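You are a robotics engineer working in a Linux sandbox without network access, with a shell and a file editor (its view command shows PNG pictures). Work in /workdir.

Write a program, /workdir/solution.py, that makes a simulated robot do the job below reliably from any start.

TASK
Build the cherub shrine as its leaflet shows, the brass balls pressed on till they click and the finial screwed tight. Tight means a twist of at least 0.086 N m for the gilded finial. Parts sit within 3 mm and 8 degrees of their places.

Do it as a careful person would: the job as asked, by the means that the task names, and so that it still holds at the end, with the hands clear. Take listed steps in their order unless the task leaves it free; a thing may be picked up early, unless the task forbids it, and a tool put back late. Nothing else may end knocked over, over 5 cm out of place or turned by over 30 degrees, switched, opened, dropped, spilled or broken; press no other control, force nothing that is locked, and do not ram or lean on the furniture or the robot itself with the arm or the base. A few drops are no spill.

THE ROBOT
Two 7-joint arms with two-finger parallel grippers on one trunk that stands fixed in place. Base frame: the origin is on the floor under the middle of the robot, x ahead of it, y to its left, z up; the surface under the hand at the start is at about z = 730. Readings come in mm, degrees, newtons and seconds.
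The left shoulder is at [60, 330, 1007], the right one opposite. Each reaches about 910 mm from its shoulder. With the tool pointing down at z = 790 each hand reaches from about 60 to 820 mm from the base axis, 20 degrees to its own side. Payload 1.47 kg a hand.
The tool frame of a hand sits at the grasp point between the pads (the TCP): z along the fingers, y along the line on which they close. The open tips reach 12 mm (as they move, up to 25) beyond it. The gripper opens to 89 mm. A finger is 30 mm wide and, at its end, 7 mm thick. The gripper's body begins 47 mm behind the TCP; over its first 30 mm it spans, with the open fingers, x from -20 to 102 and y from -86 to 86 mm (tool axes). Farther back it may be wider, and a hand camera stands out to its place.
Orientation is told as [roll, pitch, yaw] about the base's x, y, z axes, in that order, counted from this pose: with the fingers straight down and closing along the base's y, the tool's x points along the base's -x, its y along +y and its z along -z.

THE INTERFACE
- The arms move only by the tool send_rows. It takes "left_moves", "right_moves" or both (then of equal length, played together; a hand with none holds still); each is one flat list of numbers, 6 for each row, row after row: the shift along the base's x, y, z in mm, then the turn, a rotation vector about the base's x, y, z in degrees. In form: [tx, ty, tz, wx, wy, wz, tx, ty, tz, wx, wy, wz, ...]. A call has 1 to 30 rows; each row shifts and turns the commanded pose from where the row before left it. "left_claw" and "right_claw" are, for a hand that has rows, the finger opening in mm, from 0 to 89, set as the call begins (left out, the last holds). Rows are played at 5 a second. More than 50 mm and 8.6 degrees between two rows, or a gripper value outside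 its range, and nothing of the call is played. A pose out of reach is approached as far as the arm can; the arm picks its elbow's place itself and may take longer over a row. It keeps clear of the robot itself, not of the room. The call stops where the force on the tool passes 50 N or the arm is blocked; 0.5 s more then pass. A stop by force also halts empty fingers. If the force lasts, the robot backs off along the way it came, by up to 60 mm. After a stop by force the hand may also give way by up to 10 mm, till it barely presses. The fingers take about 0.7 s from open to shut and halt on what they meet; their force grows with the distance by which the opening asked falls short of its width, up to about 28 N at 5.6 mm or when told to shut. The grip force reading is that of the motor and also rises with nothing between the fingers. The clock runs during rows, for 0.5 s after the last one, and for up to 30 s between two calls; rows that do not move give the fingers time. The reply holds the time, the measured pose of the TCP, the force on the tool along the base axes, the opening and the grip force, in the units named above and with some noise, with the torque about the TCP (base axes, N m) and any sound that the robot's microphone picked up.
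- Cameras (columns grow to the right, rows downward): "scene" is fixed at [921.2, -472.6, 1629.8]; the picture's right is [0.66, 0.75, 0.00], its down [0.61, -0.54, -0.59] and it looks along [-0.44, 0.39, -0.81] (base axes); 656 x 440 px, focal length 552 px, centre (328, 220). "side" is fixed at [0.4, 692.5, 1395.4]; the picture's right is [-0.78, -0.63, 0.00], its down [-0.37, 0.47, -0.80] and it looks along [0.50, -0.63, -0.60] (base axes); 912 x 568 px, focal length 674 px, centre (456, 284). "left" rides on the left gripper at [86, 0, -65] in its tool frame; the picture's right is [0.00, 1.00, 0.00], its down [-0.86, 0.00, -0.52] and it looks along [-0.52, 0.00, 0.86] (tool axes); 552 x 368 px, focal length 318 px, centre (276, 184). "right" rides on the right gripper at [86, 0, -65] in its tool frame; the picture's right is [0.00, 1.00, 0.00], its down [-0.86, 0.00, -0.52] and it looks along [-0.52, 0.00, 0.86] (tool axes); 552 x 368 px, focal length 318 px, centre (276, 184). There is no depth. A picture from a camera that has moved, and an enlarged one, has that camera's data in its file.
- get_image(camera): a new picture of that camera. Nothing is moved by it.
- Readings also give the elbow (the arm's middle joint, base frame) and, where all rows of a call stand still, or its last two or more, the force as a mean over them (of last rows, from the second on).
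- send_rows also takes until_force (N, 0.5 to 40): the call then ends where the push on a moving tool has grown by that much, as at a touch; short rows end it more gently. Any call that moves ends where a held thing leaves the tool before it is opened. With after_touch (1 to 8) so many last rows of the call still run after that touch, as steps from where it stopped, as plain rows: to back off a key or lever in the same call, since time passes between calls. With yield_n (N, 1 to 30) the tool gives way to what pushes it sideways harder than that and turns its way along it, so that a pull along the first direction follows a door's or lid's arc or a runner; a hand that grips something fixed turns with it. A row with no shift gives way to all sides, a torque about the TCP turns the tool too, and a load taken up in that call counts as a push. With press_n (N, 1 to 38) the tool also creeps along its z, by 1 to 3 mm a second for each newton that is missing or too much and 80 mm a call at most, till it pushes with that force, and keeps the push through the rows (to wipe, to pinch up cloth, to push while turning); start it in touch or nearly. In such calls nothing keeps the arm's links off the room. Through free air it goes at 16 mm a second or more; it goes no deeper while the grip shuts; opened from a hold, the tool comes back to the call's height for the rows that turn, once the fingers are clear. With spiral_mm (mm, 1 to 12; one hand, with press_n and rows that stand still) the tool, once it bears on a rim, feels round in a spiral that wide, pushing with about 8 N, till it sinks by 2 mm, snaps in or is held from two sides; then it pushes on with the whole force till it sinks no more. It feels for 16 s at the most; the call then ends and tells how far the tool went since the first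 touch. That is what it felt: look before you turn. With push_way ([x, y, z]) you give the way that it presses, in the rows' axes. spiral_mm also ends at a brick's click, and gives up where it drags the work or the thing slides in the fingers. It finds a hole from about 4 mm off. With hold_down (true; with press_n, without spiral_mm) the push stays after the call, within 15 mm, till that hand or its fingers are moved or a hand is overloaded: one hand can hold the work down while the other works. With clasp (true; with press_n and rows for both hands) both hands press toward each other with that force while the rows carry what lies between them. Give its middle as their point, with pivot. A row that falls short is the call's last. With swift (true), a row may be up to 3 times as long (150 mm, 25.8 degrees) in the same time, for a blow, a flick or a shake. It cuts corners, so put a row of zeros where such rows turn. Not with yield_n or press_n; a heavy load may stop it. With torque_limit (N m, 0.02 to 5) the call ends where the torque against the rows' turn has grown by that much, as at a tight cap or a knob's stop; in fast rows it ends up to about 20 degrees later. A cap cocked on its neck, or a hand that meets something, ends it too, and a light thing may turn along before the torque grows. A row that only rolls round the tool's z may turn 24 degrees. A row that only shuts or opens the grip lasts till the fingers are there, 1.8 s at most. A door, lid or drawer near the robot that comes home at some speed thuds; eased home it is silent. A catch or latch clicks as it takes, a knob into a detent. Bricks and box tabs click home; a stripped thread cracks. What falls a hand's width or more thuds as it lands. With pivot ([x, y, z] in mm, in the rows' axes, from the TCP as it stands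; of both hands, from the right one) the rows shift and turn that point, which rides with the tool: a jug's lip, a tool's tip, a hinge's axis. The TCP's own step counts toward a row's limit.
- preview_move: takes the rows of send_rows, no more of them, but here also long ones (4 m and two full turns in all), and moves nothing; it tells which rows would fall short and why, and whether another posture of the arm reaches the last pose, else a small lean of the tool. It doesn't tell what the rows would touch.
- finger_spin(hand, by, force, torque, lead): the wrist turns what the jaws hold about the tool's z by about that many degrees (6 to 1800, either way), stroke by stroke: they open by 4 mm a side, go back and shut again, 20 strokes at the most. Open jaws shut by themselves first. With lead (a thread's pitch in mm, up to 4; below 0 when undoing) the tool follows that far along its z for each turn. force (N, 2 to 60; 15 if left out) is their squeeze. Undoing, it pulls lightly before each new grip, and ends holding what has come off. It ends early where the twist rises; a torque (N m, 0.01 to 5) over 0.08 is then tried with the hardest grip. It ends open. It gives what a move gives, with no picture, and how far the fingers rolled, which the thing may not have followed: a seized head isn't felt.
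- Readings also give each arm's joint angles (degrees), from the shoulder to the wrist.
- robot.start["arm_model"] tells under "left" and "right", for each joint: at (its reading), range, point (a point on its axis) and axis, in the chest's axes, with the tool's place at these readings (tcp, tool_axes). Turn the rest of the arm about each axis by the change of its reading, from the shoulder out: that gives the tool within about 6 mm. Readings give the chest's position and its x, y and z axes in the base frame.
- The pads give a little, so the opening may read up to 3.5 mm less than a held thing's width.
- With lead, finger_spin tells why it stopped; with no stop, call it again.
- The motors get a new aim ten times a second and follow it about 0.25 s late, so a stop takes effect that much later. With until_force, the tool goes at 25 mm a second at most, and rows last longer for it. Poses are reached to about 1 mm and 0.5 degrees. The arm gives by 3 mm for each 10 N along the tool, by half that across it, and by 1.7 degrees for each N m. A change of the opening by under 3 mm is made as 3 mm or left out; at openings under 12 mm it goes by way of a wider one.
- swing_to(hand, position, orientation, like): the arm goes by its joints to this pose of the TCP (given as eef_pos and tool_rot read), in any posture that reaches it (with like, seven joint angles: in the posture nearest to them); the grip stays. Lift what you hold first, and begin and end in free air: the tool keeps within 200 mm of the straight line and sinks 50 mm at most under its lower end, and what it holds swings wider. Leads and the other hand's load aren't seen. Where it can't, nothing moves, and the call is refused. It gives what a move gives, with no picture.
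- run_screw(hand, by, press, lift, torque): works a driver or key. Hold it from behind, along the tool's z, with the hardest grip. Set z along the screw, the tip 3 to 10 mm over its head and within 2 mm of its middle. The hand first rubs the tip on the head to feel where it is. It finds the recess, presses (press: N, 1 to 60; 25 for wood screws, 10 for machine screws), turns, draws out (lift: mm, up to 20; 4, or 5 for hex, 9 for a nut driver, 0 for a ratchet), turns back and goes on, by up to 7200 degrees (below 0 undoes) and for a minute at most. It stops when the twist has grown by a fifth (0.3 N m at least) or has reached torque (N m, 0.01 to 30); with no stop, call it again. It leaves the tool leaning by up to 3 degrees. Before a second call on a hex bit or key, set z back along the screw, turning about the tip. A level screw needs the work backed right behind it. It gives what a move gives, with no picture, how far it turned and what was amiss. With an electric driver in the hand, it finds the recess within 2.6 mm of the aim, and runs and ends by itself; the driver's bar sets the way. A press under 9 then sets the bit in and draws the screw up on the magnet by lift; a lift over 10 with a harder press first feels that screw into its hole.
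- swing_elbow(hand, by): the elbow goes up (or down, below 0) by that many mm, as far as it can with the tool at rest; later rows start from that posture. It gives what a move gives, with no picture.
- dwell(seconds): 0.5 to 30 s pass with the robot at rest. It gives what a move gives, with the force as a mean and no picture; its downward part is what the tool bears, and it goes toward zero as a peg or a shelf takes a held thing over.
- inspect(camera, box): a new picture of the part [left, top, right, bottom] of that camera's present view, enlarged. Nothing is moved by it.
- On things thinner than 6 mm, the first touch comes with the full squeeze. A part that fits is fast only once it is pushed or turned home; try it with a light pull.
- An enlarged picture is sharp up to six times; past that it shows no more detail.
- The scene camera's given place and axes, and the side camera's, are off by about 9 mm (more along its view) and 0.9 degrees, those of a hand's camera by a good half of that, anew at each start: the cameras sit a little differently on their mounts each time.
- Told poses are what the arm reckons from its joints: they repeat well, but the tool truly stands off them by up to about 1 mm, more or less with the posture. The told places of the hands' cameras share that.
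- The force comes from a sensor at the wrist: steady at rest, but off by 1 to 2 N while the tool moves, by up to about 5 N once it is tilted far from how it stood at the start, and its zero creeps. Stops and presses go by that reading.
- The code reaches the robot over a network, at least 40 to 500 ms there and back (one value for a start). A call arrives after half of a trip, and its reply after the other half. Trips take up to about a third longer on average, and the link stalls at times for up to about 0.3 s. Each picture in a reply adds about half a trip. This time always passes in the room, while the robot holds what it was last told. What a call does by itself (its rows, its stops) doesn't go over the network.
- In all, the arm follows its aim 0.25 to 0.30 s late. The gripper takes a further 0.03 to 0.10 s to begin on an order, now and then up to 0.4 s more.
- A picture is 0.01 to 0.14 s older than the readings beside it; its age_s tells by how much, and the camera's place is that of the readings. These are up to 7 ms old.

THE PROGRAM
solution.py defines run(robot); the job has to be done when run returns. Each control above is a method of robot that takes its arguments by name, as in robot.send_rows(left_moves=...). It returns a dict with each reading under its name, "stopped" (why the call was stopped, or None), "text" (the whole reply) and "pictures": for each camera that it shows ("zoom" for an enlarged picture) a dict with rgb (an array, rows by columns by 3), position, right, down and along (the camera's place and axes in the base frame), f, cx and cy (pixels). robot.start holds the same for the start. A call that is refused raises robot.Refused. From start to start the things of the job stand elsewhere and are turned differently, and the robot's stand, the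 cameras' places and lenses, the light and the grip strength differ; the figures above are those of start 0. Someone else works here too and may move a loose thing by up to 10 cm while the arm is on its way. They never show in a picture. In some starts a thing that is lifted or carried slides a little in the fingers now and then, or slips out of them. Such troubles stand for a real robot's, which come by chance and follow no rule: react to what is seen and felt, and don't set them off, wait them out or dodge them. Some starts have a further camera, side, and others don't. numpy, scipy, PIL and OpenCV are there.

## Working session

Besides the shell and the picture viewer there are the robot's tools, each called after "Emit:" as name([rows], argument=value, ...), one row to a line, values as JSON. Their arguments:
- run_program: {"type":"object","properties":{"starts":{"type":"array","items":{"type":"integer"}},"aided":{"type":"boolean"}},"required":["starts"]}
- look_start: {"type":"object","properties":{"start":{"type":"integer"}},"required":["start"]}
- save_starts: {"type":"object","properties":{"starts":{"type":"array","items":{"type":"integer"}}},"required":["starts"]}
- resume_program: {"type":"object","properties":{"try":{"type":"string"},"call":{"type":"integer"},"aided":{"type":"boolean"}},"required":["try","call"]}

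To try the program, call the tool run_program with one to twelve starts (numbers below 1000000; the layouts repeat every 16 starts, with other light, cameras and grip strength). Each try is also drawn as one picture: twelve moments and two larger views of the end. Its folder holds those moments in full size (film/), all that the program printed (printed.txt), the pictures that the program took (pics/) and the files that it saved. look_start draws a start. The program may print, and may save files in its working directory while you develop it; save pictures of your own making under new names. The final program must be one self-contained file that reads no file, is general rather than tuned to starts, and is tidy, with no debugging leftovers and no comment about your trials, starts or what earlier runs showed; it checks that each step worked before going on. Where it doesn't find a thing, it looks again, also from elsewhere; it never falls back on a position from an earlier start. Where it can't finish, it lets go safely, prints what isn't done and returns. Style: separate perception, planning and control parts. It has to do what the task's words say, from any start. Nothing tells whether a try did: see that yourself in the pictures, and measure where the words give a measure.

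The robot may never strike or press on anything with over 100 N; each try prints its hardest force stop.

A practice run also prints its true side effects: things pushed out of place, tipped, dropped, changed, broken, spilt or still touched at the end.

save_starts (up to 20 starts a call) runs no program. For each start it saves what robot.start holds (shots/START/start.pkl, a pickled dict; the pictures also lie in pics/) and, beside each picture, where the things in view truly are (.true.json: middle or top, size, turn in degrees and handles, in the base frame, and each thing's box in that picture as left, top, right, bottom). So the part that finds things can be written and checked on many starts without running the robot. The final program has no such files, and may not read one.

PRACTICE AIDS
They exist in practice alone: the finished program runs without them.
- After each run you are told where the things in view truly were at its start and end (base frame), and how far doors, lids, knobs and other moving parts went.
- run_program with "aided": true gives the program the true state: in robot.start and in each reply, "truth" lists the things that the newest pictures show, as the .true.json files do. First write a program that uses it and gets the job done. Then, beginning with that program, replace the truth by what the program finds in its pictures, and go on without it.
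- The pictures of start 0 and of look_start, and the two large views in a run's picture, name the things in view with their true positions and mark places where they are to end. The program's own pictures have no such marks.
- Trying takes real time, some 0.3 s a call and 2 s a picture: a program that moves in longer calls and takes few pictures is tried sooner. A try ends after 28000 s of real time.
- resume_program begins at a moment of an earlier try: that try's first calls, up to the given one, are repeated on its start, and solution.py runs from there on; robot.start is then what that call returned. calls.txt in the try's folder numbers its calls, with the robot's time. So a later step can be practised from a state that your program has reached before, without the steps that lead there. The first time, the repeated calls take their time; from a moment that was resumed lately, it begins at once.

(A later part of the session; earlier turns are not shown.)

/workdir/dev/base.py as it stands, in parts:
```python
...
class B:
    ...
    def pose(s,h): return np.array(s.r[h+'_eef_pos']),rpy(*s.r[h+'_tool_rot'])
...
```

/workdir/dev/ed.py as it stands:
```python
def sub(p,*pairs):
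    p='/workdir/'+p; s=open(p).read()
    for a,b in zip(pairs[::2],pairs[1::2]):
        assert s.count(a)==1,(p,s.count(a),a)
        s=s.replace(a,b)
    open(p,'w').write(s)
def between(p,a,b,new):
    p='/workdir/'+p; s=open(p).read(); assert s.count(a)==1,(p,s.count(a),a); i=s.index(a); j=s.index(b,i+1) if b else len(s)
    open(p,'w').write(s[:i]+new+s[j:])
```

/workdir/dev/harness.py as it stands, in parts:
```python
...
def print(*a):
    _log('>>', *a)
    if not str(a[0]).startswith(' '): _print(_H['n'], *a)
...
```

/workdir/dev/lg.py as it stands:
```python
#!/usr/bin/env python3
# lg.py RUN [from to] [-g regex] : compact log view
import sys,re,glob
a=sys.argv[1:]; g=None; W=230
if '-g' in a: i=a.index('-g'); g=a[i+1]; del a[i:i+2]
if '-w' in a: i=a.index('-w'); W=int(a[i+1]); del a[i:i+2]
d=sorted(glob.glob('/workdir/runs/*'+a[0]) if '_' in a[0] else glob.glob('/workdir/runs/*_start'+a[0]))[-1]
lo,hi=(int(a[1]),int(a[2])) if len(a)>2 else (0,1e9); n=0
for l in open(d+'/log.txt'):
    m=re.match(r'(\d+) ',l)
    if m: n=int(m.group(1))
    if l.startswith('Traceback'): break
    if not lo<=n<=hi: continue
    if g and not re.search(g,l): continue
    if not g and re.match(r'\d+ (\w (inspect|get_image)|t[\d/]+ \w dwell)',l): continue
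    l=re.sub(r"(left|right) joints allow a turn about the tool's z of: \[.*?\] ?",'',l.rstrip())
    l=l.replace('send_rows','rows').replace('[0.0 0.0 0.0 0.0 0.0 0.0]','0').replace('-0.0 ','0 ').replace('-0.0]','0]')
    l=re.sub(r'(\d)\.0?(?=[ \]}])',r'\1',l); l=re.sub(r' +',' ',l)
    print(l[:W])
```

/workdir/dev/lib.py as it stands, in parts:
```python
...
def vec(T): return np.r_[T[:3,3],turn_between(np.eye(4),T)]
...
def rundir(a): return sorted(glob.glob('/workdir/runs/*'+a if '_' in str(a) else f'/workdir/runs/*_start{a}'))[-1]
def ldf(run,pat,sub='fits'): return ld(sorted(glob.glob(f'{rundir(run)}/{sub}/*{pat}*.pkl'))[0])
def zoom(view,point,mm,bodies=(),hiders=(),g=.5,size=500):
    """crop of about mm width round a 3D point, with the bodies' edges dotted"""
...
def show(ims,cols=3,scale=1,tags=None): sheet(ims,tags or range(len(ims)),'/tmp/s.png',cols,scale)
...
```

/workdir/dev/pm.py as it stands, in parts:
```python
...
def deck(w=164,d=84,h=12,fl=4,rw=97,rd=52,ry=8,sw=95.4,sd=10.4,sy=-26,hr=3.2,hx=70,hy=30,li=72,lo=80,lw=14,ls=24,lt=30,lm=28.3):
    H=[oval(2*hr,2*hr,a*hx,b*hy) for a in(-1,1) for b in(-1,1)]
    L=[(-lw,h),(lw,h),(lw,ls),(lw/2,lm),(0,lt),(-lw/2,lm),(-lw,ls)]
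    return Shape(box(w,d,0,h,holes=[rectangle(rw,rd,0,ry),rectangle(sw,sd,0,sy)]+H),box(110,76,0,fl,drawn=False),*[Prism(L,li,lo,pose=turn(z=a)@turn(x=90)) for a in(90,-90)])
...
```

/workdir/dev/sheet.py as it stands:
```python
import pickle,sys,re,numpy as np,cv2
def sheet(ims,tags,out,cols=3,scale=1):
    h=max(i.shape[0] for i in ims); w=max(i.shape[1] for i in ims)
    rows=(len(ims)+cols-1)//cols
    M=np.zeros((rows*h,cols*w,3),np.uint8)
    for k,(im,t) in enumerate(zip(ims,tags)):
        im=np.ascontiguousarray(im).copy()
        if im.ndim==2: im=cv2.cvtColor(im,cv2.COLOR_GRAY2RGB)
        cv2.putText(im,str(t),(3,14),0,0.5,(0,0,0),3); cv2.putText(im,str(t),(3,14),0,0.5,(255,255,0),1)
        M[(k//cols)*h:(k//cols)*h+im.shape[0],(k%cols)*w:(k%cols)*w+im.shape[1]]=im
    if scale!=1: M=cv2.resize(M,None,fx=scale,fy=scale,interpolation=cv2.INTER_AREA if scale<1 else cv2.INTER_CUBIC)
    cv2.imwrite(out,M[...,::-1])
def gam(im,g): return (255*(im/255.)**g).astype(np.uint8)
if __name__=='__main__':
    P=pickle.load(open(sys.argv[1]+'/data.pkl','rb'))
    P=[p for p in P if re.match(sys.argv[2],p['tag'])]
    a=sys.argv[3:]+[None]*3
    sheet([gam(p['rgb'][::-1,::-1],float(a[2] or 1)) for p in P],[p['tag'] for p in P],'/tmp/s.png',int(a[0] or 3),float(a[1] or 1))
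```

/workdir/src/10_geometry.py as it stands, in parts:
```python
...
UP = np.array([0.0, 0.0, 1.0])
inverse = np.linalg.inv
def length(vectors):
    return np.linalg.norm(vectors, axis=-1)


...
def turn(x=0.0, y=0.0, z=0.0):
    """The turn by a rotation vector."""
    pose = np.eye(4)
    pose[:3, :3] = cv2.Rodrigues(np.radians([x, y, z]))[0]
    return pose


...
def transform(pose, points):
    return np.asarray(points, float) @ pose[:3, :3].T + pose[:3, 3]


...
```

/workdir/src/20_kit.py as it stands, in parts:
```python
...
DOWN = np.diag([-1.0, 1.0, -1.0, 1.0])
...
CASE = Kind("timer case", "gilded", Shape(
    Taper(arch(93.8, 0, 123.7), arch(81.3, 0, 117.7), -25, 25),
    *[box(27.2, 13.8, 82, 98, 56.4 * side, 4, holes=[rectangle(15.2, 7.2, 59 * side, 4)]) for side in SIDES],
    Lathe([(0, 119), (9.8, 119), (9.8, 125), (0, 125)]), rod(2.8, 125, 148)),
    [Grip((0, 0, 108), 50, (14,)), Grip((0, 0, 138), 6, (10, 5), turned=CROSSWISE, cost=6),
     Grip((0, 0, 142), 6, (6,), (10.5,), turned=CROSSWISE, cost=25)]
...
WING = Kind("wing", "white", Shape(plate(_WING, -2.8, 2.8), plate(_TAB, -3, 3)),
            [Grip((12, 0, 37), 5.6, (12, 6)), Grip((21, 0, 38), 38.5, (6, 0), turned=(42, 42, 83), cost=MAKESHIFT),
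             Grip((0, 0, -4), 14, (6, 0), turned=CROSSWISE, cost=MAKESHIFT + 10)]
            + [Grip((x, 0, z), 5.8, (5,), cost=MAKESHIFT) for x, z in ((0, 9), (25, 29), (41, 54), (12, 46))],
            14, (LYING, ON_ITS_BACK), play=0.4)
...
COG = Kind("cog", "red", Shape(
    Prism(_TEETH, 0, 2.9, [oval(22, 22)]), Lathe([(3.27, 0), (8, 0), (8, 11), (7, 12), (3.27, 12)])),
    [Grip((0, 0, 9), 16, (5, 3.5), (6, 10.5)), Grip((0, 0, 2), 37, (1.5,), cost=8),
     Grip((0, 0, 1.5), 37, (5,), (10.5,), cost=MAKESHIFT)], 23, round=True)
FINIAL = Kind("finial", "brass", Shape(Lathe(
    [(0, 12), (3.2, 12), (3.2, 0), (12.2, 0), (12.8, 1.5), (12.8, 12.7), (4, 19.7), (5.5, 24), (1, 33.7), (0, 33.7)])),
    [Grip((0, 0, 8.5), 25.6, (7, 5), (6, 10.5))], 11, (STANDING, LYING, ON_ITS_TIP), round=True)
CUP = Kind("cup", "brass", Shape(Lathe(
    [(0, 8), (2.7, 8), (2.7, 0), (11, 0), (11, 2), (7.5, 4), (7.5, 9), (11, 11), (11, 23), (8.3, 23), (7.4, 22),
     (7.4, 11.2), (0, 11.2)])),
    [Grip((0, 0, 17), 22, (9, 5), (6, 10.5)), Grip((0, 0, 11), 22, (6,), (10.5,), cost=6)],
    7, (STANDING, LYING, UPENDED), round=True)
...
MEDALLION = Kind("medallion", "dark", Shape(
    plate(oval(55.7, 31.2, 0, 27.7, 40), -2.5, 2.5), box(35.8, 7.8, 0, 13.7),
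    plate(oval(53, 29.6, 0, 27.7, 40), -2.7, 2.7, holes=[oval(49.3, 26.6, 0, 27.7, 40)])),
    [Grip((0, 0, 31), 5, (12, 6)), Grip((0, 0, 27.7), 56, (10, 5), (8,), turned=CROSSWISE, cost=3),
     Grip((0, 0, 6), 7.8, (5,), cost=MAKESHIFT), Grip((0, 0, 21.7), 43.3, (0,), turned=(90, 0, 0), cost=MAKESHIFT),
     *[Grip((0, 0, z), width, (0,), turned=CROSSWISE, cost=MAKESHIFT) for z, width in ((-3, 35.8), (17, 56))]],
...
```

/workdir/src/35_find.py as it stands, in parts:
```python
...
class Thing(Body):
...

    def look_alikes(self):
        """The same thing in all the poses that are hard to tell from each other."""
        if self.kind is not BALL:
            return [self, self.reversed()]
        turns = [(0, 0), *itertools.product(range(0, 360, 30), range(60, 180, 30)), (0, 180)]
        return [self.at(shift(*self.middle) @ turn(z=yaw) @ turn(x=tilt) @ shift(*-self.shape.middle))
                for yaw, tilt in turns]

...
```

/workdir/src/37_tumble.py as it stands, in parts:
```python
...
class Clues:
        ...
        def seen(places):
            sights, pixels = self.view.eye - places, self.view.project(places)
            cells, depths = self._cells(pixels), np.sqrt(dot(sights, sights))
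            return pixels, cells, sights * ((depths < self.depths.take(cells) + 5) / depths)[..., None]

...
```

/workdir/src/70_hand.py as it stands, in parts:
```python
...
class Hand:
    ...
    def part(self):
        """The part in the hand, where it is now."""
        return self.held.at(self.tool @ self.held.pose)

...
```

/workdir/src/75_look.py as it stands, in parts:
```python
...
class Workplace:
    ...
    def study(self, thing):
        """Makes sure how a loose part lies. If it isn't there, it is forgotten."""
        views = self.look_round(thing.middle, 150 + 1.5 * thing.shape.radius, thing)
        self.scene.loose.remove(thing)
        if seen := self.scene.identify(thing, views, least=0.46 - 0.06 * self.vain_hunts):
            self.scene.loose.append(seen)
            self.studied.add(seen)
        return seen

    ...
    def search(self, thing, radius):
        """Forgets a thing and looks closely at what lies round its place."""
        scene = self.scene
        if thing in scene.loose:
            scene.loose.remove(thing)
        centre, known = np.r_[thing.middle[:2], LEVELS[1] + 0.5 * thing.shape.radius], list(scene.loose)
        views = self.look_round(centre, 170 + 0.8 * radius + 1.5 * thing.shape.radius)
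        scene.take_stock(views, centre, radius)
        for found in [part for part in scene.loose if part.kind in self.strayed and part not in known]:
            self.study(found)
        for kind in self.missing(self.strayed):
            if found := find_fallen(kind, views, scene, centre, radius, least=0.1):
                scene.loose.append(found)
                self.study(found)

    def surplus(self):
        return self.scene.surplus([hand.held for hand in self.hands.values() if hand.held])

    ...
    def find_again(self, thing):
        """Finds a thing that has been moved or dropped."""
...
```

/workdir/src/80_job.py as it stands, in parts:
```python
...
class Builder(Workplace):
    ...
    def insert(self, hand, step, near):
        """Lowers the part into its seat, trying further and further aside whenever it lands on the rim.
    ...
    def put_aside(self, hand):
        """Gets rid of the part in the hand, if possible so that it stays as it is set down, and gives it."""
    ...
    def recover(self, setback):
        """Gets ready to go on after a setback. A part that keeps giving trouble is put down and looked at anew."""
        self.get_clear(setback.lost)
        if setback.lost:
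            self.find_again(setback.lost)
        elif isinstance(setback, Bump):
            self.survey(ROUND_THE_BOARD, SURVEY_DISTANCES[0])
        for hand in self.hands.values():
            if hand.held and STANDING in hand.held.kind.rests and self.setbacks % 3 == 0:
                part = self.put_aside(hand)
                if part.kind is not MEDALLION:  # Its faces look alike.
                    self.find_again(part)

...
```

```bash
cd /workdir/dev; du -sh ../runs/047_start80/*; cat > /tmp/x.py <<'E'
from lib import *
kind,views,scene,centre,radius,least=ldf('047_start80','0754_fallen','ck')
ims=[zoom(v,centre,80,g=.45,size=480) for v in views]
g,v,h,r=ldf('047_start80','0726_257'); ims.append(zoom(v[0],centre,80,g=.45,size=480))
g,v,h,r=ldf('047_start80','0758_259'); ims.append(zoom(v[0],centre,80,g=.45,size=480))
a=ldf('047_start80','0770_266'); ims.append(zoom(a[1][0],a[0].middle,80,g=.45,size=480))
print([v.eye for v in views])
show(ims,3)
E
python3 - < /tmp/x.py
```

```text
20K	../runs/047_start80/calls.txt
649M	../runs/047_start80/ck
2.9M	../runs/047_start80/film
1.4M	../runs/047_start80/film.png
228M	../runs/047_start80/fits
120K	../runs/047_start80/log.txt
50M	../runs/047_start80/pics
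4.0K	../runs/047_start80/printed.txt
144K	../runs/047_start80/solution.py
[array([ 530.24, -341.96,  955.79]), array([ 626.72, -246.82,  900.62]), array([ 437.59, -242.41,  900.78])]
```

View /tmp/s.png

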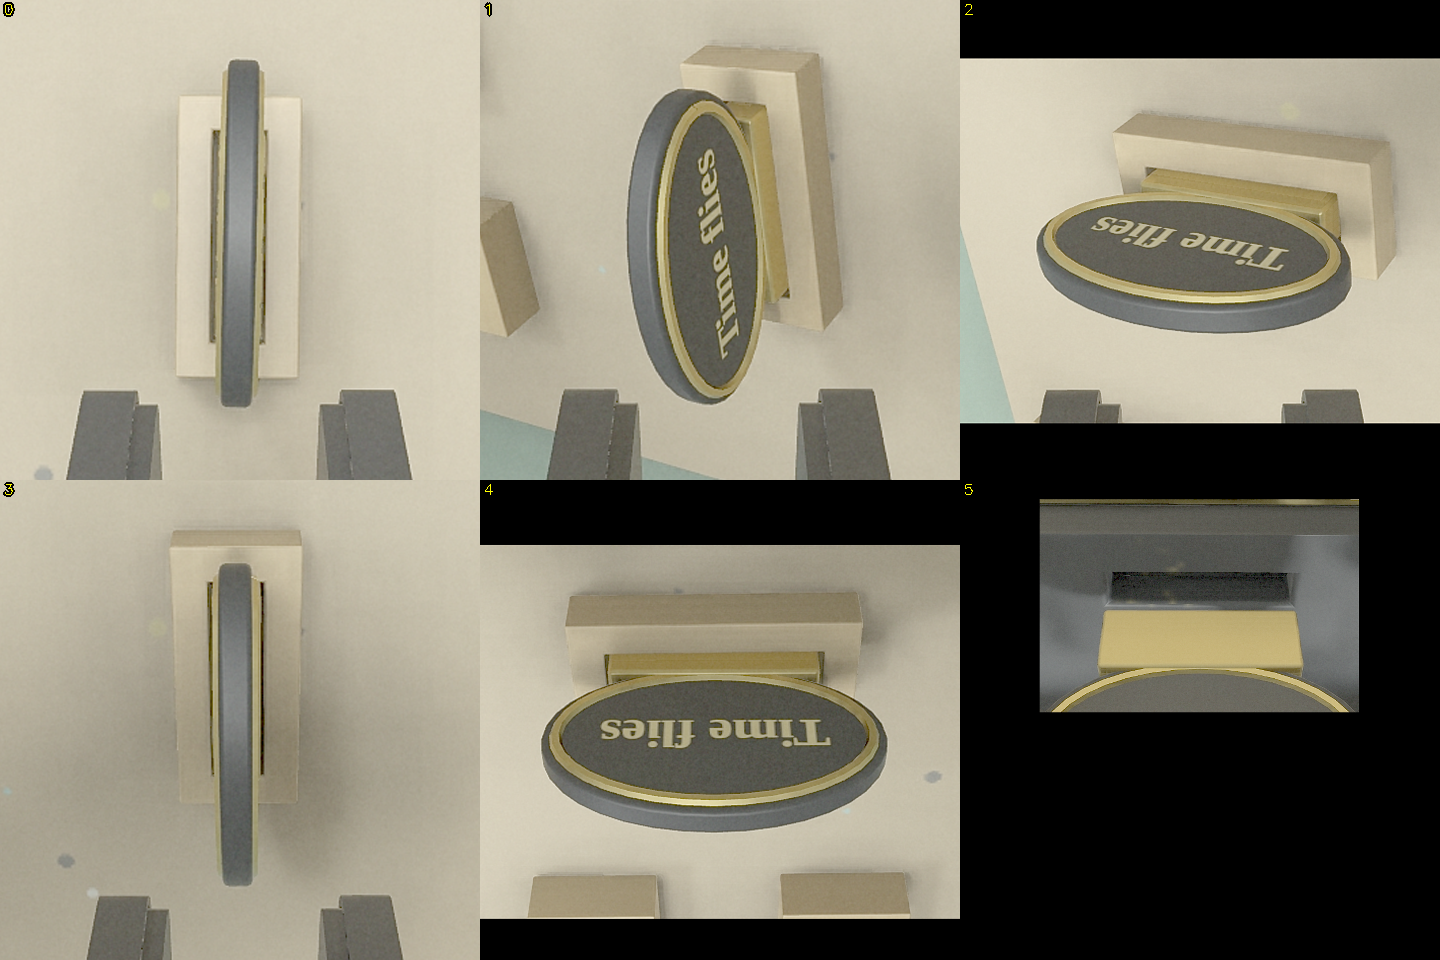

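```bash
cd /workdir; python3 - <<'E'
import sys; sys.path.insert(0,'dev')
from ed import *
sub('src/35_find.py','''    def look_alikes(self):''','''    def keep_front(self, earlier):
        """The medallion's faces look alike, so it is taken to have turned as little as may be."""
        if self.kind is earlier.kind is MEDALLION:
            self.pose = min(self.pose, self.pose @ turn(z=180), key=earlier.angle_to)

    def look_alikes(self):''')
sub('src/75_look.py','''            self.scene.loose.append(seen)
            self.studied.add(seen)''','''            seen.keep_front(thing)
            self.scene.loose.append(seen)
            self.studied.add(seen)''','''                scene.loose.append(found)
                self.study(found)
''','''                scene.loose.append(found)
                self.study(found)
        for found in scene.loose:
            found.keep_front(thing)
''')
sub('src/80_job.py','''                part = self.put_aside(hand)
                if part.kind is not MEDALLION:  # Its faces look alike.
                    self.find_again(part)''','''                self.find_again(self.put_aside(hand))''')
E
python3 dev/lg.py 047_start83 325 575 -g 'MOVE|>>|CK|STOCK|fit_held|follow_host|stopped' -w 190 | cut -c1-190
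```

```text
 FIT 0336_105_fit_held_case sup 0.39 ext 11 moved [ 0.61 0.02 0.47 -0.08 0.38 -0.05]
 FIT 0336_106_fit_held_case sup 0.35 ext 16 moved [ 0.16 -0.97 1.33 -0.48 1.08 0.56]
 FIT 0336_107_fit_held_case sup 0.52 ext 10 moved [-2.19 -0.42 5.12 0.04 3.75 0.33]
 FIT 0336_108_fit_held_case sup 0.63 ext 11 moved [-2.77 -0.1 2.91 -0 0.78 0.08]
338 t610/763 l rows {until_force: 2.5 moves: 10x[0 0 -9 0 0 0]} -> [522.8 365.6 788.8] [0.1 29.8 -90] F[-0.1 0.1 0.3] g5.7 T[0.03 -0.01 -0.03] stopped in row 8 (left hand): TOUCH
CK 340 do timer case
MOVE left timer case [523, 297, 767] up0 s0.58 -> [523 297 816] cost 42.2 w 6 lean 53 38.0
349 t635/784 l swing_to -> [533.3 360.5 911.2] [30.6 22.8 146.7] F[0 -0.1 1.3] g0 T[0.04 0 0] stopped (left hand): the held thing left the tool
>> Step 10: the timer case slipped out of the fingers.
CK 350 recover
CK 364 stock
STOCK 3.9s {} timer case [524, 286, 767] up0 s0.58
CK 373 fallen
>> fallen r20 timer case [525, 286, 767] up0 s0.61
CK 373 do timer case
MOVE left timer case [525, 286, 767] up0 s0.61 -> [523 297 816] cost 59.1 w 6 lean 30 60.0
 FIT 0384_112_fit_held_case sup 0.68 ext 565 moved [-0.1 -0.05 -0.66 0.07 -0.61 0.14]
 FIT 0384_113_fit_held_case sup 0.67 ext 565 moved [-0.1 -0.05 -0.65 0.1 -0.6 0.18]
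 FIT 0384_114_fit_held_case sup 0.67 ext 560 moved [-0.04 -0.06 -0.51 0.02 -0.17 0.11]
 FIT 0384_115_fit_held_case sup 0.69 ext 558 moved [ 0.27 0.01 -0.05 -0.05 0.38 -0.03]
386 t705/839 l rows {until_force: 2.5 moves: 10x[0 0 -9 0 0 0]} -> [523.1 313.4 892.8] [0.4 60.3 90.5] F[-0.4 0.2 0.1] g5.7 T[-0.07 -0.05 0.04] stopped in row 10 (left hand): TOUCH
CK 388 do timer case
MOVE left timer case [523, 297, 816] up1 s0.61 -> [599 52 870] cost 0 w 50 lean 0 0.0
397 t726/858 l rows {moves: 7x[0 0 44 0 0 0]} -> [522.3 297.5 903.6] [-0.2 -0.1 -180] F[-0.1 -0.1 0.1] g16.7 T[-0.05 -0.01 -0.01] stopped in row 7 (left hand): the held thing left the tool
399 t729/864 l rows {until_force: 2 moves: 29x[0 0 -60 0 0 0]} -> [522.9 296.9 902.2] [-0.2 -0.1 -180] F[-0.2 0 0.1] g5.7 T[-0.02 -0.05 -0.01] stopped in row 5 (left hand): TOUCH
>> Step 10: the timer case slipped out of the fingers.
CK 400 recover
CK 414 stock
STOCK 4.5s {'cog': -1} timer case [522, 298, 816] up1 s0.60
CK 423 fallen
>> fallen r20 timer case [523, 297, 816] up1 s0.62
CK 435 stock
STOCK 0.2s {} cog [376, 281, 748] up1 s0.30
CK 435 do timer case
MOVE left timer case [523, 297, 816] up1 s0.62 -> [599 52 870] cost 0 w 50 lean 0 0.0
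CK 444 seat timer case
 FIT 0447_120_follow_host_plinth sup 0.84 ext 729 moved [-0.33 0.52 0 0 -0 0.18]
 FIT 0447_121_follow_host_plinth sup 0.84 ext 702 moved [-0.32 0.45 0 -0 -0 0.16]
 FIT 0448_122_fit_held_case sup 0.48 ext 409 moved [ 0.44 0.06 -0.04 0.12 -0.14 0.11]
 FIT 0448_123_fit_held_case sup 0.53 ext 422 moved [-0.39 -0.07 -0.03 0.37 -1.74 0.08]
 FIT 0448_124_fit_held_case sup 0.54 ext 430 moved [-0.73 -0.12 0.25 0.47 -1.78 0.09]
 FIT 0448_125_fit_held_case sup 0.54 ext 414 moved [ 0.49 0.23 -0.18 -0.38 0.74 -0.05]
 FIT 0449_126_follow_host_deck sup 0.60 ext 1927 moved [ 0.73 -0.82 0 0 0 0.06]
 FIT 0449_127_follow_host_deck sup 0.60 ext 1924 moved [ 0.78 -0.86 0 0 0 0.05]
 FIT 0454_128_fit_held_case sup 0.62 ext 313 moved [ 0.14 0.29 -0.05 -0.44 0.48 -0.12]
 FIT 0454_129_follow_host_deck sup 0.60 ext 2109 moved [ 0.19 -0.26 0 0 0 0.01]
CK 454 insert timer case
456 t826/964 l rows {until_force: 3 moves: 13x[0 0 -12.5 0 0 0]} -> [599.9 50.9 922] [0.1 1 91] F[-0.3 -0.2 0.4] g49.7 T[0.06 0.01 -0.01] stopped in row 6 (left hand): TOUCH
>> peck timer case rim [ 0.12 0.35 -9.04 -0.25 -0.18 -0.1 ]
463 t835/985 l rows {until_force: 3 moves: 13x[0 0 -12.7 0 0 0]} -> [600 51.3 920.7] [-0.2 1.2 90.9] F[-0.2 -0.1 0.2] g49.7 T[-0.05 0.02 -0.01] stopped in row 7 (left hand): TOUCH
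>> peck timer case rim [ 0.02 -0.05 -7.74 -0.06 0.12 -0.01]
468 t842/1000 l rows {until_force: 3 moves: 13x[0 0 -12.3 0 0 0]} -> [598.6 49.7 922.4] [-0.1 1 90.9] F[-0.3 0 0.3] g49.7 T[0.03 0.03 0] stopped in row 6 (left hand): TOUCH
>> peck timer case rim [ 1.42 1.55 -9.44 -0.25 0.02 -0.01]
472 t847/1013 l rows {until_force: 3 moves: 13x[0 0 -13 0 0 0]} -> [601.5 50.6 922] [-0.2 1 90.9] F[0 0 0] g49.7 T[0.01 -0.06 -0.02] stopped in row 7 (left hand): TOUCH
>> peck timer case rim [-1.48 0.65 -9.04 -0.26 0.12 -0.01]
482 t859/1034 l rows {until_force: 3 moves: 13x[0 0 -12.4 0 0 0]} -> [599.1 51.1 922] [0 0.7 90.9] F[0 0 0.3] g49.7 T[0.01 0.04 -0.01] stopped in row 6 (left hand): TOUCH
>> peck timer case rim [ 0.92 0.15 -9.04 -0.55 -0.08 -0.01]
485 t864/1045 l rows {until_force: 3 moves: 13x[0 0 -12.6 0 0 0]} -> [600.7 51.1 921] [0 1.6 90.9] F[-0.2 0.4 0.3] g49.7 T[-0.12 0.03 -0.01] stopped in row 7 (left hand): TOUCH
>> peck timer case rim [-1.88 -0.35 -4.54 0.75 0.12 2.19]
>> Step 10: the timer case doesn't go into its seat.
CK 487 recover
 FIT 0492_130_fit_held_case sup 0.47 ext 419 moved [ 1.38 -0.14 -0.01 0.14 1.66 0.14]
 FIT 0492_131_fit_held_case sup 0.59 ext 420 moved [ 3.62 1.15 -0.09 -1.47 4.93 -0.34]
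 FIT 0492_132_fit_held_case sup 0.40 ext 446 moved [ 2.08 1.54 0.23 -2.27 4.35 -0.46]
 FIT 0492_133_fit_held_case sup 0.61 ext 403 moved [ 0.15 -0.08 -0.61 0.01 0.03 0.12]
494 t898/1169 l rows {until_force: 2.5 moves: 10x[0 0 -9 0 0 0]} -> [523 298.4 859.1] [-1.3 -3.5 179.9] F[-0.2 0 0.3] g49.7 T[0.01 0.03 -0.01] stopped in row 10 (left hand): TOUCH
CK 508 stock
STOCK 3.4s {} cog [376, 281, 748] up1 s0.30; timer case [523, 299, 816] up1 s0.61
CK 517 fallen
>> fallen r20 timer case [524, 299, 816] up1 s0.62
CK 517 do timer case
MOVE left timer case [524, 299, 816] up1 s0.62 -> [600 51 870] cost 0 w 50 lean 0 0.0
CK 525 seat timer case
 FIT 0528_137_follow_host_plinth sup 0.81 ext 730 moved [-1.67 0.2 0 0 -0 -0.52]
 FIT 0528_138_follow_host_plinth sup 0.81 ext 730 moved [-1.85 0.24 -0 0 -0 -0.62]
 FIT 0529_139_fit_held_case sup 0.49 ext 432 moved [ 0.4 0.08 -0.06 0.1 0.69 0.11]
 FIT 0529_140_fit_held_case sup 0.55 ext 431 moved [-0.23 0.31 -0.02 -0.24 -0.85 -0.08]
 FIT 0529_141_fit_held_case sup 0.54 ext 435 moved [-0.51 0.08 0.1 0.13 -1.15 -0.01]
 FIT 0529_142_fit_held_case sup 0.55 ext 422 moved [ 0.2 0.07 -0.22 -0.11 0.29 -0.01]
 FIT 0530_143_follow_host_deck sup 0.68 ext 1538 moved [-0.68 -0.1 0 0 -0 -0.13]
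 FIT 0530_144_follow_host_deck sup 0.68 ext 1536 moved [-0.72 -0.1 0 0 -0 -0.14]
 FIT 0535_145_fit_held_case sup 0.63 ext 309 moved [ 0.12 0.14 -0.02 -0.01 0.37 -0.16]
 FIT 0535_146_follow_host_deck sup 0.67 ext 1702 moved [ 0.29 -0.21 0 -0 -0 0.06]
CK 535 insert timer case
538 t972/1253 l rows {until_force: 3 moves: 13x[0 0 -12.1 0 0 0]} -> [598.3 49.9 921.8] [-0.2 0.2 90] F[-0.3 0.4 0] g49.7 T[-0.12 0.01 -0.01] stopped in row 7 (left hand): TOUCH
>> peck timer case rim [-0.43 1.01 -8.29 -0.28 -0.05 0.01]
548 t985/1275 l rows {until_force: 3 moves: 13x[0 0 -12.4 0 0 0]} -> [597.8 50.8 921.6] [-0.5 0.6 90] F[-0.1 0 0.1] g49.7 T[-0.07 0.03 -0.01] stopped in row 7 (left hand): TOUCH
>> peck timer case rim [ 0.07 0.11 -8.09 0.12 0.25 0 ]
551 t989/1287 l rows {until_force: 3 moves: 13x[0 0 -13 0 0 0]} -> [599.2 49.5 921.8] [0.2 0.6 90] F[-0.3 0 0.4] g49.7 T[-0.05 0 -0.02] stopped in row 7 (left hand): TOUCH
>> peck timer case rim [-1.33 1.41 -8.29 0.12 -0.45 0.01]
556 t996/1299 l rows {until_force: 3 moves: 13x[0 0 -12.5 0 0 0]} -> [598.2 51.5 922.4] [-0.6 0.4 90] F[-0.1 -0.2 0.2] g49.7 T[0.05 0 -0.01] stopped in row 6 (left hand): TOUCH
>> peck timer case rim [-0.33 -0.59 -8.89 -0.08 0.35 0 ]
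561 t1003/1313 l rows {until_force: 3 moves: 13x[0 0 -13.3 0 0 0]} -> [596.7 50.1 922.7] [-0.1 0.6 90.1] F[0.1 0.5 0] g49.7 T[-0.01 0.03 -0.02] stopped in row 6 (left hand): TOUCH
>> peck timer case rim [ 1.17 0.81 -9.19 0.12 -0.15 -0.09]
566 t1010/1327 l rows {until_force: 3 moves: 13x[0 0 -12.6 0 0 0]} -> [597.6 50.2 921.8] [-0.4 0.5 90.1] F[-0.2 0.2 0.1] g49.7 T[-0.08 0.01 -0.02] stopped in row 7 (left hand): TOUCH
>> peck timer case rim [ 0.37 0.61 -3.89 0.23 0.64 2.8 ]
>> Step 10: the timer case doesn't go into its seat.
CK 568 recover
CK 569 do timer case
CK 569 seat timer case
 FIT 0573_147_follow_host_plinth sup 0.35 ext 760 moved [-2.51 -1.16 0 0 0 0.44]
 FIT 0573_148_follow_host_plinth sup 0.67 ext 795 moved [-5.63 -4.82 -0 -0 -0 -1.76]
 FIT 0574_149_fit_held_case sup 0.39 ext 442 moved [ 1.5 0.25 -0.01 -0.31 1.84 0.27]
 FIT 0574_150_fit_held_case sup 0.46 ext 431 moved [ 2.88 1.05 -0.07 -1.38 3.7 -0.02]
 FIT 0574_151_fit_held_case sup 0.36 ext 434 moved [ 1.01 0.12 0.32 -0.16 2.15 0.32]
 FIT 0574_152_fit_held_case sup 0.51 ext 427 moved [ 0.46 0.31 -0.24 -0.37 0.69 -0.11]
 FIT 0575_153_follow_host_deck sup 0.66 ext 1526 moved [-0.36 -0.09 0 -0 -0 -0.15]
 FIT 0575_154_follow_host_deck sup 0.66 ext 1525 moved [-0.39 -0.09 0 -0 -0 -0.13]
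```

```bash
cd /workdir; cat dev/pk.py; python3 dev/pk.py case 047 042 046 2>&1 | cut -c1-260 | head -60
```

```text
# pk.py RUN kindregex : pecks' foot places (seat frame of the last round), tool poses from the log
from lib import *
import re
def pecks(run,pat):
    out=[];tool=None;ck=None
    for l in open(rundir(run)+'/log.txt'):
        m=re.search(r'-> \[(.*?)\] \[(.*?)\] F\[(.*?)\]',l)
        if m:
            p,r,F=[np.array(x.split(),float) for x in m.groups()]; tool=shift(*p)@turn(z=r[2])@turn(y=r[1])@turn(x=r[0])@DOWN
            t=re.search(r'T\[(.*?)\]',l); T=np.array(t.group(1).split(),float) if t else None; n=l.split()[0]
        m=re.match(r'CK (\d+) insert',l)
        if m: ck=int(m.group(1))
        if l.startswith('>> peck') and re.search(pat,l): out.append((ck,n,tool,F,T,' IN ' in l))
    return out
if __name__=='__main__':
  for run in sys.argv[2:]:
    P=pecks(run,sys.argv[1]); print(run)
    for i,(ck,n,tool,F,T,ok) in enumerate(P):
        last=next((q[0] for q in P[i:] if q[5]),ck)
        b,h,st,near=ldf(run,'%04d_insert'%last,'ck')
        M=inverse(b.scene.seat(st).pose)@tool@h.held.pose
        R=b.scene.seat(st).pose[:3,:3]
        print(ck,n,'IN ' if ok else 'rim',vec(M)[:3],vec(M)[3:] if not st.kind.round else '','F',F@R,'T',T@R if T is not None else '')
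Traceback (most recent call last):
  File "/workdir/dev/pk.py", line 17, in <module>
    P=pecks(run,sys.argv[1]); print(run)
  File "/workdir/dev/pk.py", line 6, in pecks
    for l in open(rundir(run)+'/log.txt'):
                  ~~~~~~^^^^^
  File "/workdir/dev/lib.py", line 34, in rundir
    def rundir(a): return sorted(glob.glob('/workdir/runs/*'+a if '_' in str(a) else f'/workdir/runs/*_start{a}'))[-1]
                          ~~~~~~~~~~~~~~~~~~~~~~~~~~~~~~~~~~~~~~~~~~~~~~~~~~~~~~~~~~~~~~~~~~~~~~~~~~~~~~~~~~~~~~~~^^^^
IndexError: list index out of range
```

```bash
cd /workdir/dev; python3 pk.py case 047_start{74..85} 2>&1 | cut -c1-160; cd ..; for k in leg deck ball case panel wing cog finial cup candle medallion; do echo $k $(cat runs/047_*/log.txt | grep ">> peck" | grep -c "$k IN") $(cat runs/047_*/log.txt | grep ">> peck" | grep -c "$k rim"); done
```

```text
047_start74
362 371 rim [-0.27  0.12  7.34] [-0.23 -0.09 -0.23] F [-1.4   0.05  0.9 ] T [-0.03 -0.23  0.  ]
362 377 rim [0.83 0.51 7.74] [ 0.16 -0.3  -0.22] F [-0.61 -0.18  0.9 ] T [-0.   -0.11  0.  ]
362 383 rim [0.12 0.14 7.34] [ 0.07 -0.3   0.28] F [-0.81 -0.27  0.7 ] T [-0.   -0.14 -0.01]
362 386 rim [ 0.51 -0.51  7.34] [-0.33  0.01 -0.13] F [-1.31 -0.16  0.5 ] T [-0.01 -0.19 -0.01]
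362 394 IN  [-1.16  1.04  0.14] [-0.03  0.3  -0.12] F [-0.8   0.03  2.1 ] T 
047_start75
410 415 IN  [ 0.3   0.1  -0.42] [ 0.01 -0.22  0.33] F [ 0.3  0.4 -0.2] T 
047_start76
306 315 rim [ 1.06 -1.28  8.14] [-0.49 -0.4  -0.26] F [-0.07 -0.41  0.2 ] T [ 0.07 -0.08  0.02]
306 320 rim [ 1.47 -0.32  8.23] [-0.09 -0.3   0.23] F [ 0.24 -0.48  0.4 ] T [ 0.05 -0.07  0.03]
306 330 rim [ 0.26 -0.15  8.43] [ 0.02 -0.    0.03] F [ 0.23 -0.38  0.7 ] T [ 0.07 -0.05  0.03]
306 340 rim [ 1.35 -0.11  8.23] [-0.09 -0.2  -0.17] F [ 0.03 -0.4   0.8 ] T [ 0.06 -0.04  0.04]
306 345 IN  [ 0.98  0.99 -0.27] [ 0.02 -0.1  -0.17] F [-0.16 -0.51  0.6 ] T [ 0.11 -0.04  0.02]
047_start77
343 345 IN  [ 0.66 -0.12 -0.4 ] [-0.13  0.04  0.12] F [ 0.1 -0.1  0.2] T 
047_start78
340 349 rim [-0.75  0.07  7.86] [ 0.18  0.46 -0.23] F [0.22 0.06 0.8 ] T [-0.02  0.1  -0.01]
340 357 rim [ 0.91 -1.33  8.46] [-0.32  0.05  0.27] F [ 0.49 -0.1   0.3 ] T [-0.05 -0.02 -0.01]
340 365 rim [ 0.23 -0.38  8.26] [-0.42  0.05 -0.23] F [-0.41 -0.01  0.5 ] T [-0.02 -0.04 -0.02]
340 372 rim [ 0.22 -1.54  8.76] [-0.02  0.15 -0.23] F [ 0.41 -0.5   0.3 ] T [ 0.   -0.04 -0.01]
340 382 IN  [ 0.33  0.16 -0.24] [ 0.08 -0.04 -0.23] F [ 0.23 -0.36  0.6 ] T [ 0.03  0.1  -0.01]
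047_start79
321 325 IN  [ 0.04 -0.09 -0.49] [-0.02 -0.06  0.1 ] F [0.1 0.  1.8] T 
047_start80
460 462 IN  [ 0.3   0.33 -0.36] [-0.08  0.12  0.16] F [ 0.37 -0.71  2.  ] T 
047_start81
365 368 rim [0.44 0.64 8.47] [ 0.07  0.19 -0.08] F [-0.2 -0.3 -0.2] T [ 0.07 -0.08 -0.01]
365 372 IN  [-0.04  0.14 -0.12] [-0.23 -0.21 -0.08] F [ 0.1 -0.2 -0. ] T [0.08 0.05 0.  ]
047_start82
312 317 IN  [-0.45  0.16 -0.26] [ 0.04  0.33 -0.02] F [-0.1 -0.   0.1] T [-0.03  0.03  0.  ]
047_start83
454 456 rim [3.84 4.   9.07] [-1.77 -4.9   3.17] F [ 0.21 -0.29  0.4 ] T [-0.01  0.06 -0.01]
454 463 rim [3.81 4.7  7.79] [-1.47 -5.09  3.06] F [ 0.11 -0.2   0.2 ] T [-0.02 -0.05 -0.01]
454 468 rim [5.05 3.13 9.46] [-1.58 -4.89  3.07] F [ 0.01 -0.3   0.3 ] T [-0.03  0.03 -0.  ]
454 472 rim [4.06 6.2  9.05] [-1.48 -4.89  3.06] F [0. 0. 0.] T [ 0.06  0.01 -0.02]
454 482 rim [3.03 3.36 9.01] [-1.68 -4.59  3.07] F [-0.  -0.   0.3] T [-0.04  0.01 -0.01]
454 486 rim [4.95 6.2  4.74] [-1.57 -5.86  0.85] F [-1.83 -2.45  7.7 ] T [-0.02 -0.27  0.21]
535 538 rim [3.16 2.82 8.72] [-1.52 -4.08  2.18] F [-0.39 -0.31 -0.  ] T [-0.01 -0.12 -0.01]
535 548 rim [3.08 2.93 8.57] [-1.22 -4.48  2.16] F [ 0.  -0.1  0.1] T [-0.03 -0.07 -0.01]
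535 551 rim [4.38 2.94 8.81] [-1.92 -4.48  2.18] F [ 0.01 -0.3   0.4 ] T [ 0.   -0.05 -0.02]
535 556 rim [1.95 3.5  9.33] [-1.12 -4.28  2.16] F [ 0.2  -0.09  0.2 ] T [-0.    0.05 -0.01]
535 561 rim [3.84 1.05 9.69] [-1.62 -4.48  2.27] F [-0.5   0.09 -0.  ] T [-0.03 -0.01 -0.02]
535 567 rim [3.66 3.01 4.36] [-0.93 -4.55 -0.65] F [-1.03  1.17  6.7 ] T [ 0.23 -0.01  0.12]
580 583 rim [0.32 0.01 9.87] [ 0.03 -0.06 -0.27] F [ 0.2  -0.09  0.5 ] T [-0.03  0.06 -0.01]
580 587 rim [0.52 0.21 9.77] [ 0.03 -0.06  0.23] F [ 0.01 -0.2   0.3 ] T [-0.01  0.04 -0.02]
580 591 rim [0.83 1.84 9.87] [-0.26  0.34 -0.25] F [ 0.01 -0.2   0.1 ] T [ 0.03  0.03 -0.02]
580 594 rim [-1.06 -0.23  9.57] [ 0.03 -0.06  0.23] F [ 0.  -0.1  0.3] T [-0.    0.03 -0.02]
580 597 rim [1.92 0.18 9.47] [ 0.14  0.24 -0.08] F [-0.3   0.09  0.1 ] T [-0.02 -0.02 -0.03]
580 602 IN  [-3.71  3.26  0.08] [0.14 0.94 0.42] F [ 0.29  0.21 -0.3 ] T [ 0.06  0.01 -0.04]
047_start84
347 354 IN  [-0.84 -0.29  0.02] [-0.28  0.13 -0.01] F [ 1.61 -0.13  1.7 ] T 
047_start85
366 370 rim [ 0.02 -0.77  8.19] [-0.27 -0.04  0.01] F [-0.34  0.75 -0.1 ] T [-0.15 -0.04  0.02]
366 374 rim [ 0.39 -0.34  8.29] [-0.17 -0.14 -0.09] F [ 0.07  0.72 -0.3 ] T [-0.16 -0.01  0.02]
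366 379 rim [0.3  0.12 8.09] [-0.17 -0.24 -0.09] F [-0.24  0.77 -0.4 ] T [-0.14 -0.01  0.02]
366 383 rim [ 0.44 -0.63  8.29] [-0.17 -0.14  0.01] F [-0.22  0.67  0.1 ] T [-0.15  0.03  0.01]
366 392 rim [1.62 0.36 7.59] [-0.07 -0.24 -0.29] F [-0.14  0.79 -0.  ] T [-0.15 -0.09  0.02]
366 397 IN  [ 1.24  2.63 -0.51] [ 0.03 -0.24 -0.59] F [-0.41  0.03 -0.3 ] T [-0.11 -0.02  0.02]
leg 48 0
deck 12 7
ball 48 0
case 12 35
panel 12 9
wing 24 4
cog 12 0
finial 12 0
cup 24 0
candle 24 0
medallion 12 19
```

```bash
cd /workdir/dev; cat > /tmp/x.py <<'E'
from lib import *
for s in range(74,86):
    d=rundir(f'047_start{s}'); out=[]; last=None
    for f in sorted(glob.glob(d+'/ck/*_insert.pkl')):
        n=int(os.path.basename(f)[:4])
        if n<300: continue
        b,h,st,near=ld(f); sh=b.scene.shrine
        if st.kind is CASE:
            v=vec(inverse(DOWN@turn(z=180*(h.held.pose[1,1]<0)))@h.held.pose); out.append('held %s'%v.round(1))
        if st.kind in (WING,COG,FINIAL):
            v=vec(inverse(sh[5].pose)@sh[10].pose); out.append('%s %.1f %.1f y%.1f'%(st.kind.name[:3],v[0],v[1],v[5]))
        if st.kind is CUP: break
    print(s,' | '.join(out))
E
python3 - < /tmp/x.py
```

```text
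74 held [  -2.2   -1.4 -116.6   -0.6    1.2    0.2] | win 1.8 6.5 y0.0 | win 1.0 6.7 y-0.3 | cog 0.8 6.9 y-0.1 | fin 0.6 5.8 y-0.1
75 held [  -0.7   -0.8 -116.6   -0.2    0.1   -0.6] | win 0.5 8.5 y0.9 | win -0.9 7.7 y0.6 | cog -0.1 7.3 y0.7 | fin -0.3 8.0 y0.2
76 held [   1.7   -0.1 -116.6    0.2   -0.9    0.5] | win 1.6 6.9 y-0.1 | win 1.5 6.5 y-0.8 | cog 0.4 6.2 y0.2 | fin 0.6 6.3 y-0.2
77 held [  -0.3   -0.5 -116.7   -0.1   -0.1    0.1] | win 1.9 7.6 y-0.2 | win 0.2 6.1 y-0.5 | cog 0.7 7.0 y-0.5 | fin 1.0 6.6 y-0.2
78 held [   0.7   -1.1 -117.5   -0.4   -0.1   -0.2] | win -1.6 5.8 y1.0 | win -0.8 4.8 y-0.4 | cog -0.4 6.2 y0.1 | fin 0.2 6.6 y0.3
79 held [  -0.1   -0.9 -116.4   -0.3    0.1    0.2] | win -0.6 6.2 y0.1 | win -0.2 6.2 y-0.4 | cog -0.3 5.8 y-0.3 | fin -0.7 6.3 y-0.2
80 held [   0.2    0.5 -117.4    0.4    0.2    0.3] | win 0.4 6.2 y0.1 | win 2.0 5.4 y-0.6 | cog 2.5 6.1 y-0.5 | fin 1.8 6.5 y-0.2
81 held [  -0.5   -0.2 -116.8    0.1    0.4   -0.3] | win -0.3 6.5 y0.1 | win -0.4 7.0 y-0.4 | cog -1.1 6.3 y-0.2 | fin -1.3 6.8 y-0.3
82 held [  -1.5   -0.3 -117.4    0.     0.6   -0.3] | win 2.2 7.2 y-0.4 | win 0.9 6.9 y-0.9 | cog 1.4 6.5 y-0.9 | fin 2.1 6.9 y-1.5
83 held [  -2.4   -0.3 -117.    -0.1    1.3    0. ] | held [  -0.8   -0.8 -117.6   -0.3    0.5    0.2] | held [   7.9   -4.1 -117.2   -1.8   -3.9    0.5] | win 0.2 8.2 y0.3 | win 0.1 8.6 y0.2 | cog -0.1 8.3 y-0.2 | fin -0.2 8.1 y-0.0
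84 held [  -0.8   -0.  -116.4    0.1    0.2    0.3] | win -0.0 7.1 y-0.0 | win 0.6 6.9 y-0.6 | cog -0.9 6.7 y-0.0 | fin -0.4 6.5 y-0.4
85 held [  -0.    -0.2 -116.9    0.1   -0.2    0.4] | win 0.8 6.1 y-0.1 | win -0.5 6.7 y-1.0 | cog 0.5 7.1 y-0.5 | fin 0.0 7.1 y-1.0
```

```bash
cd /workdir/dev; cat > /tmp/x.py <<'E'
from lib import *
ims=[]
for s in (74,76,85):
    d=rundir(f'047_start{s}')
    f=sorted(glob.glob(d+'/fits/*follow_host_deck.pkl'))
    for x in sorted(glob.glob(d+'/ck/*_insert.pkl')):
        b,h,st,near=ld(x)
        if st.kind is CASE: break
    n=os.path.basename(x)[:4]
    body,views,slack,reach,hiders,k,r=ldf(f'047_start{s}',n+'_*follow_host_deck')
    v=views[-1]; deck=b.scene.shrine[5]; part=h.part
    foot=part.foot; c=foot[length(foot-v.eye).argsort()[:6]].mean(0)
    print(s,transform(inverse(deck.pose),v.eye),v.rgb.shape)
    ims.append(zoom(v,c-5*UP,110,g=.4,size=700)); ims.append(zoom(v,c-5*UP,110,[deck,part],g=.4,size=700))
show([i[130:570] for i in ims],2)
E
python3 - < /tmp/x.py
```

```text
74 [ 79.24  10.1  206.85] (368, 552, 3)
76 [ 86.07   3.27 198.47] (368, 552, 3)
85 [ 81.42  -0.4  206.24] (368, 552, 3)
```

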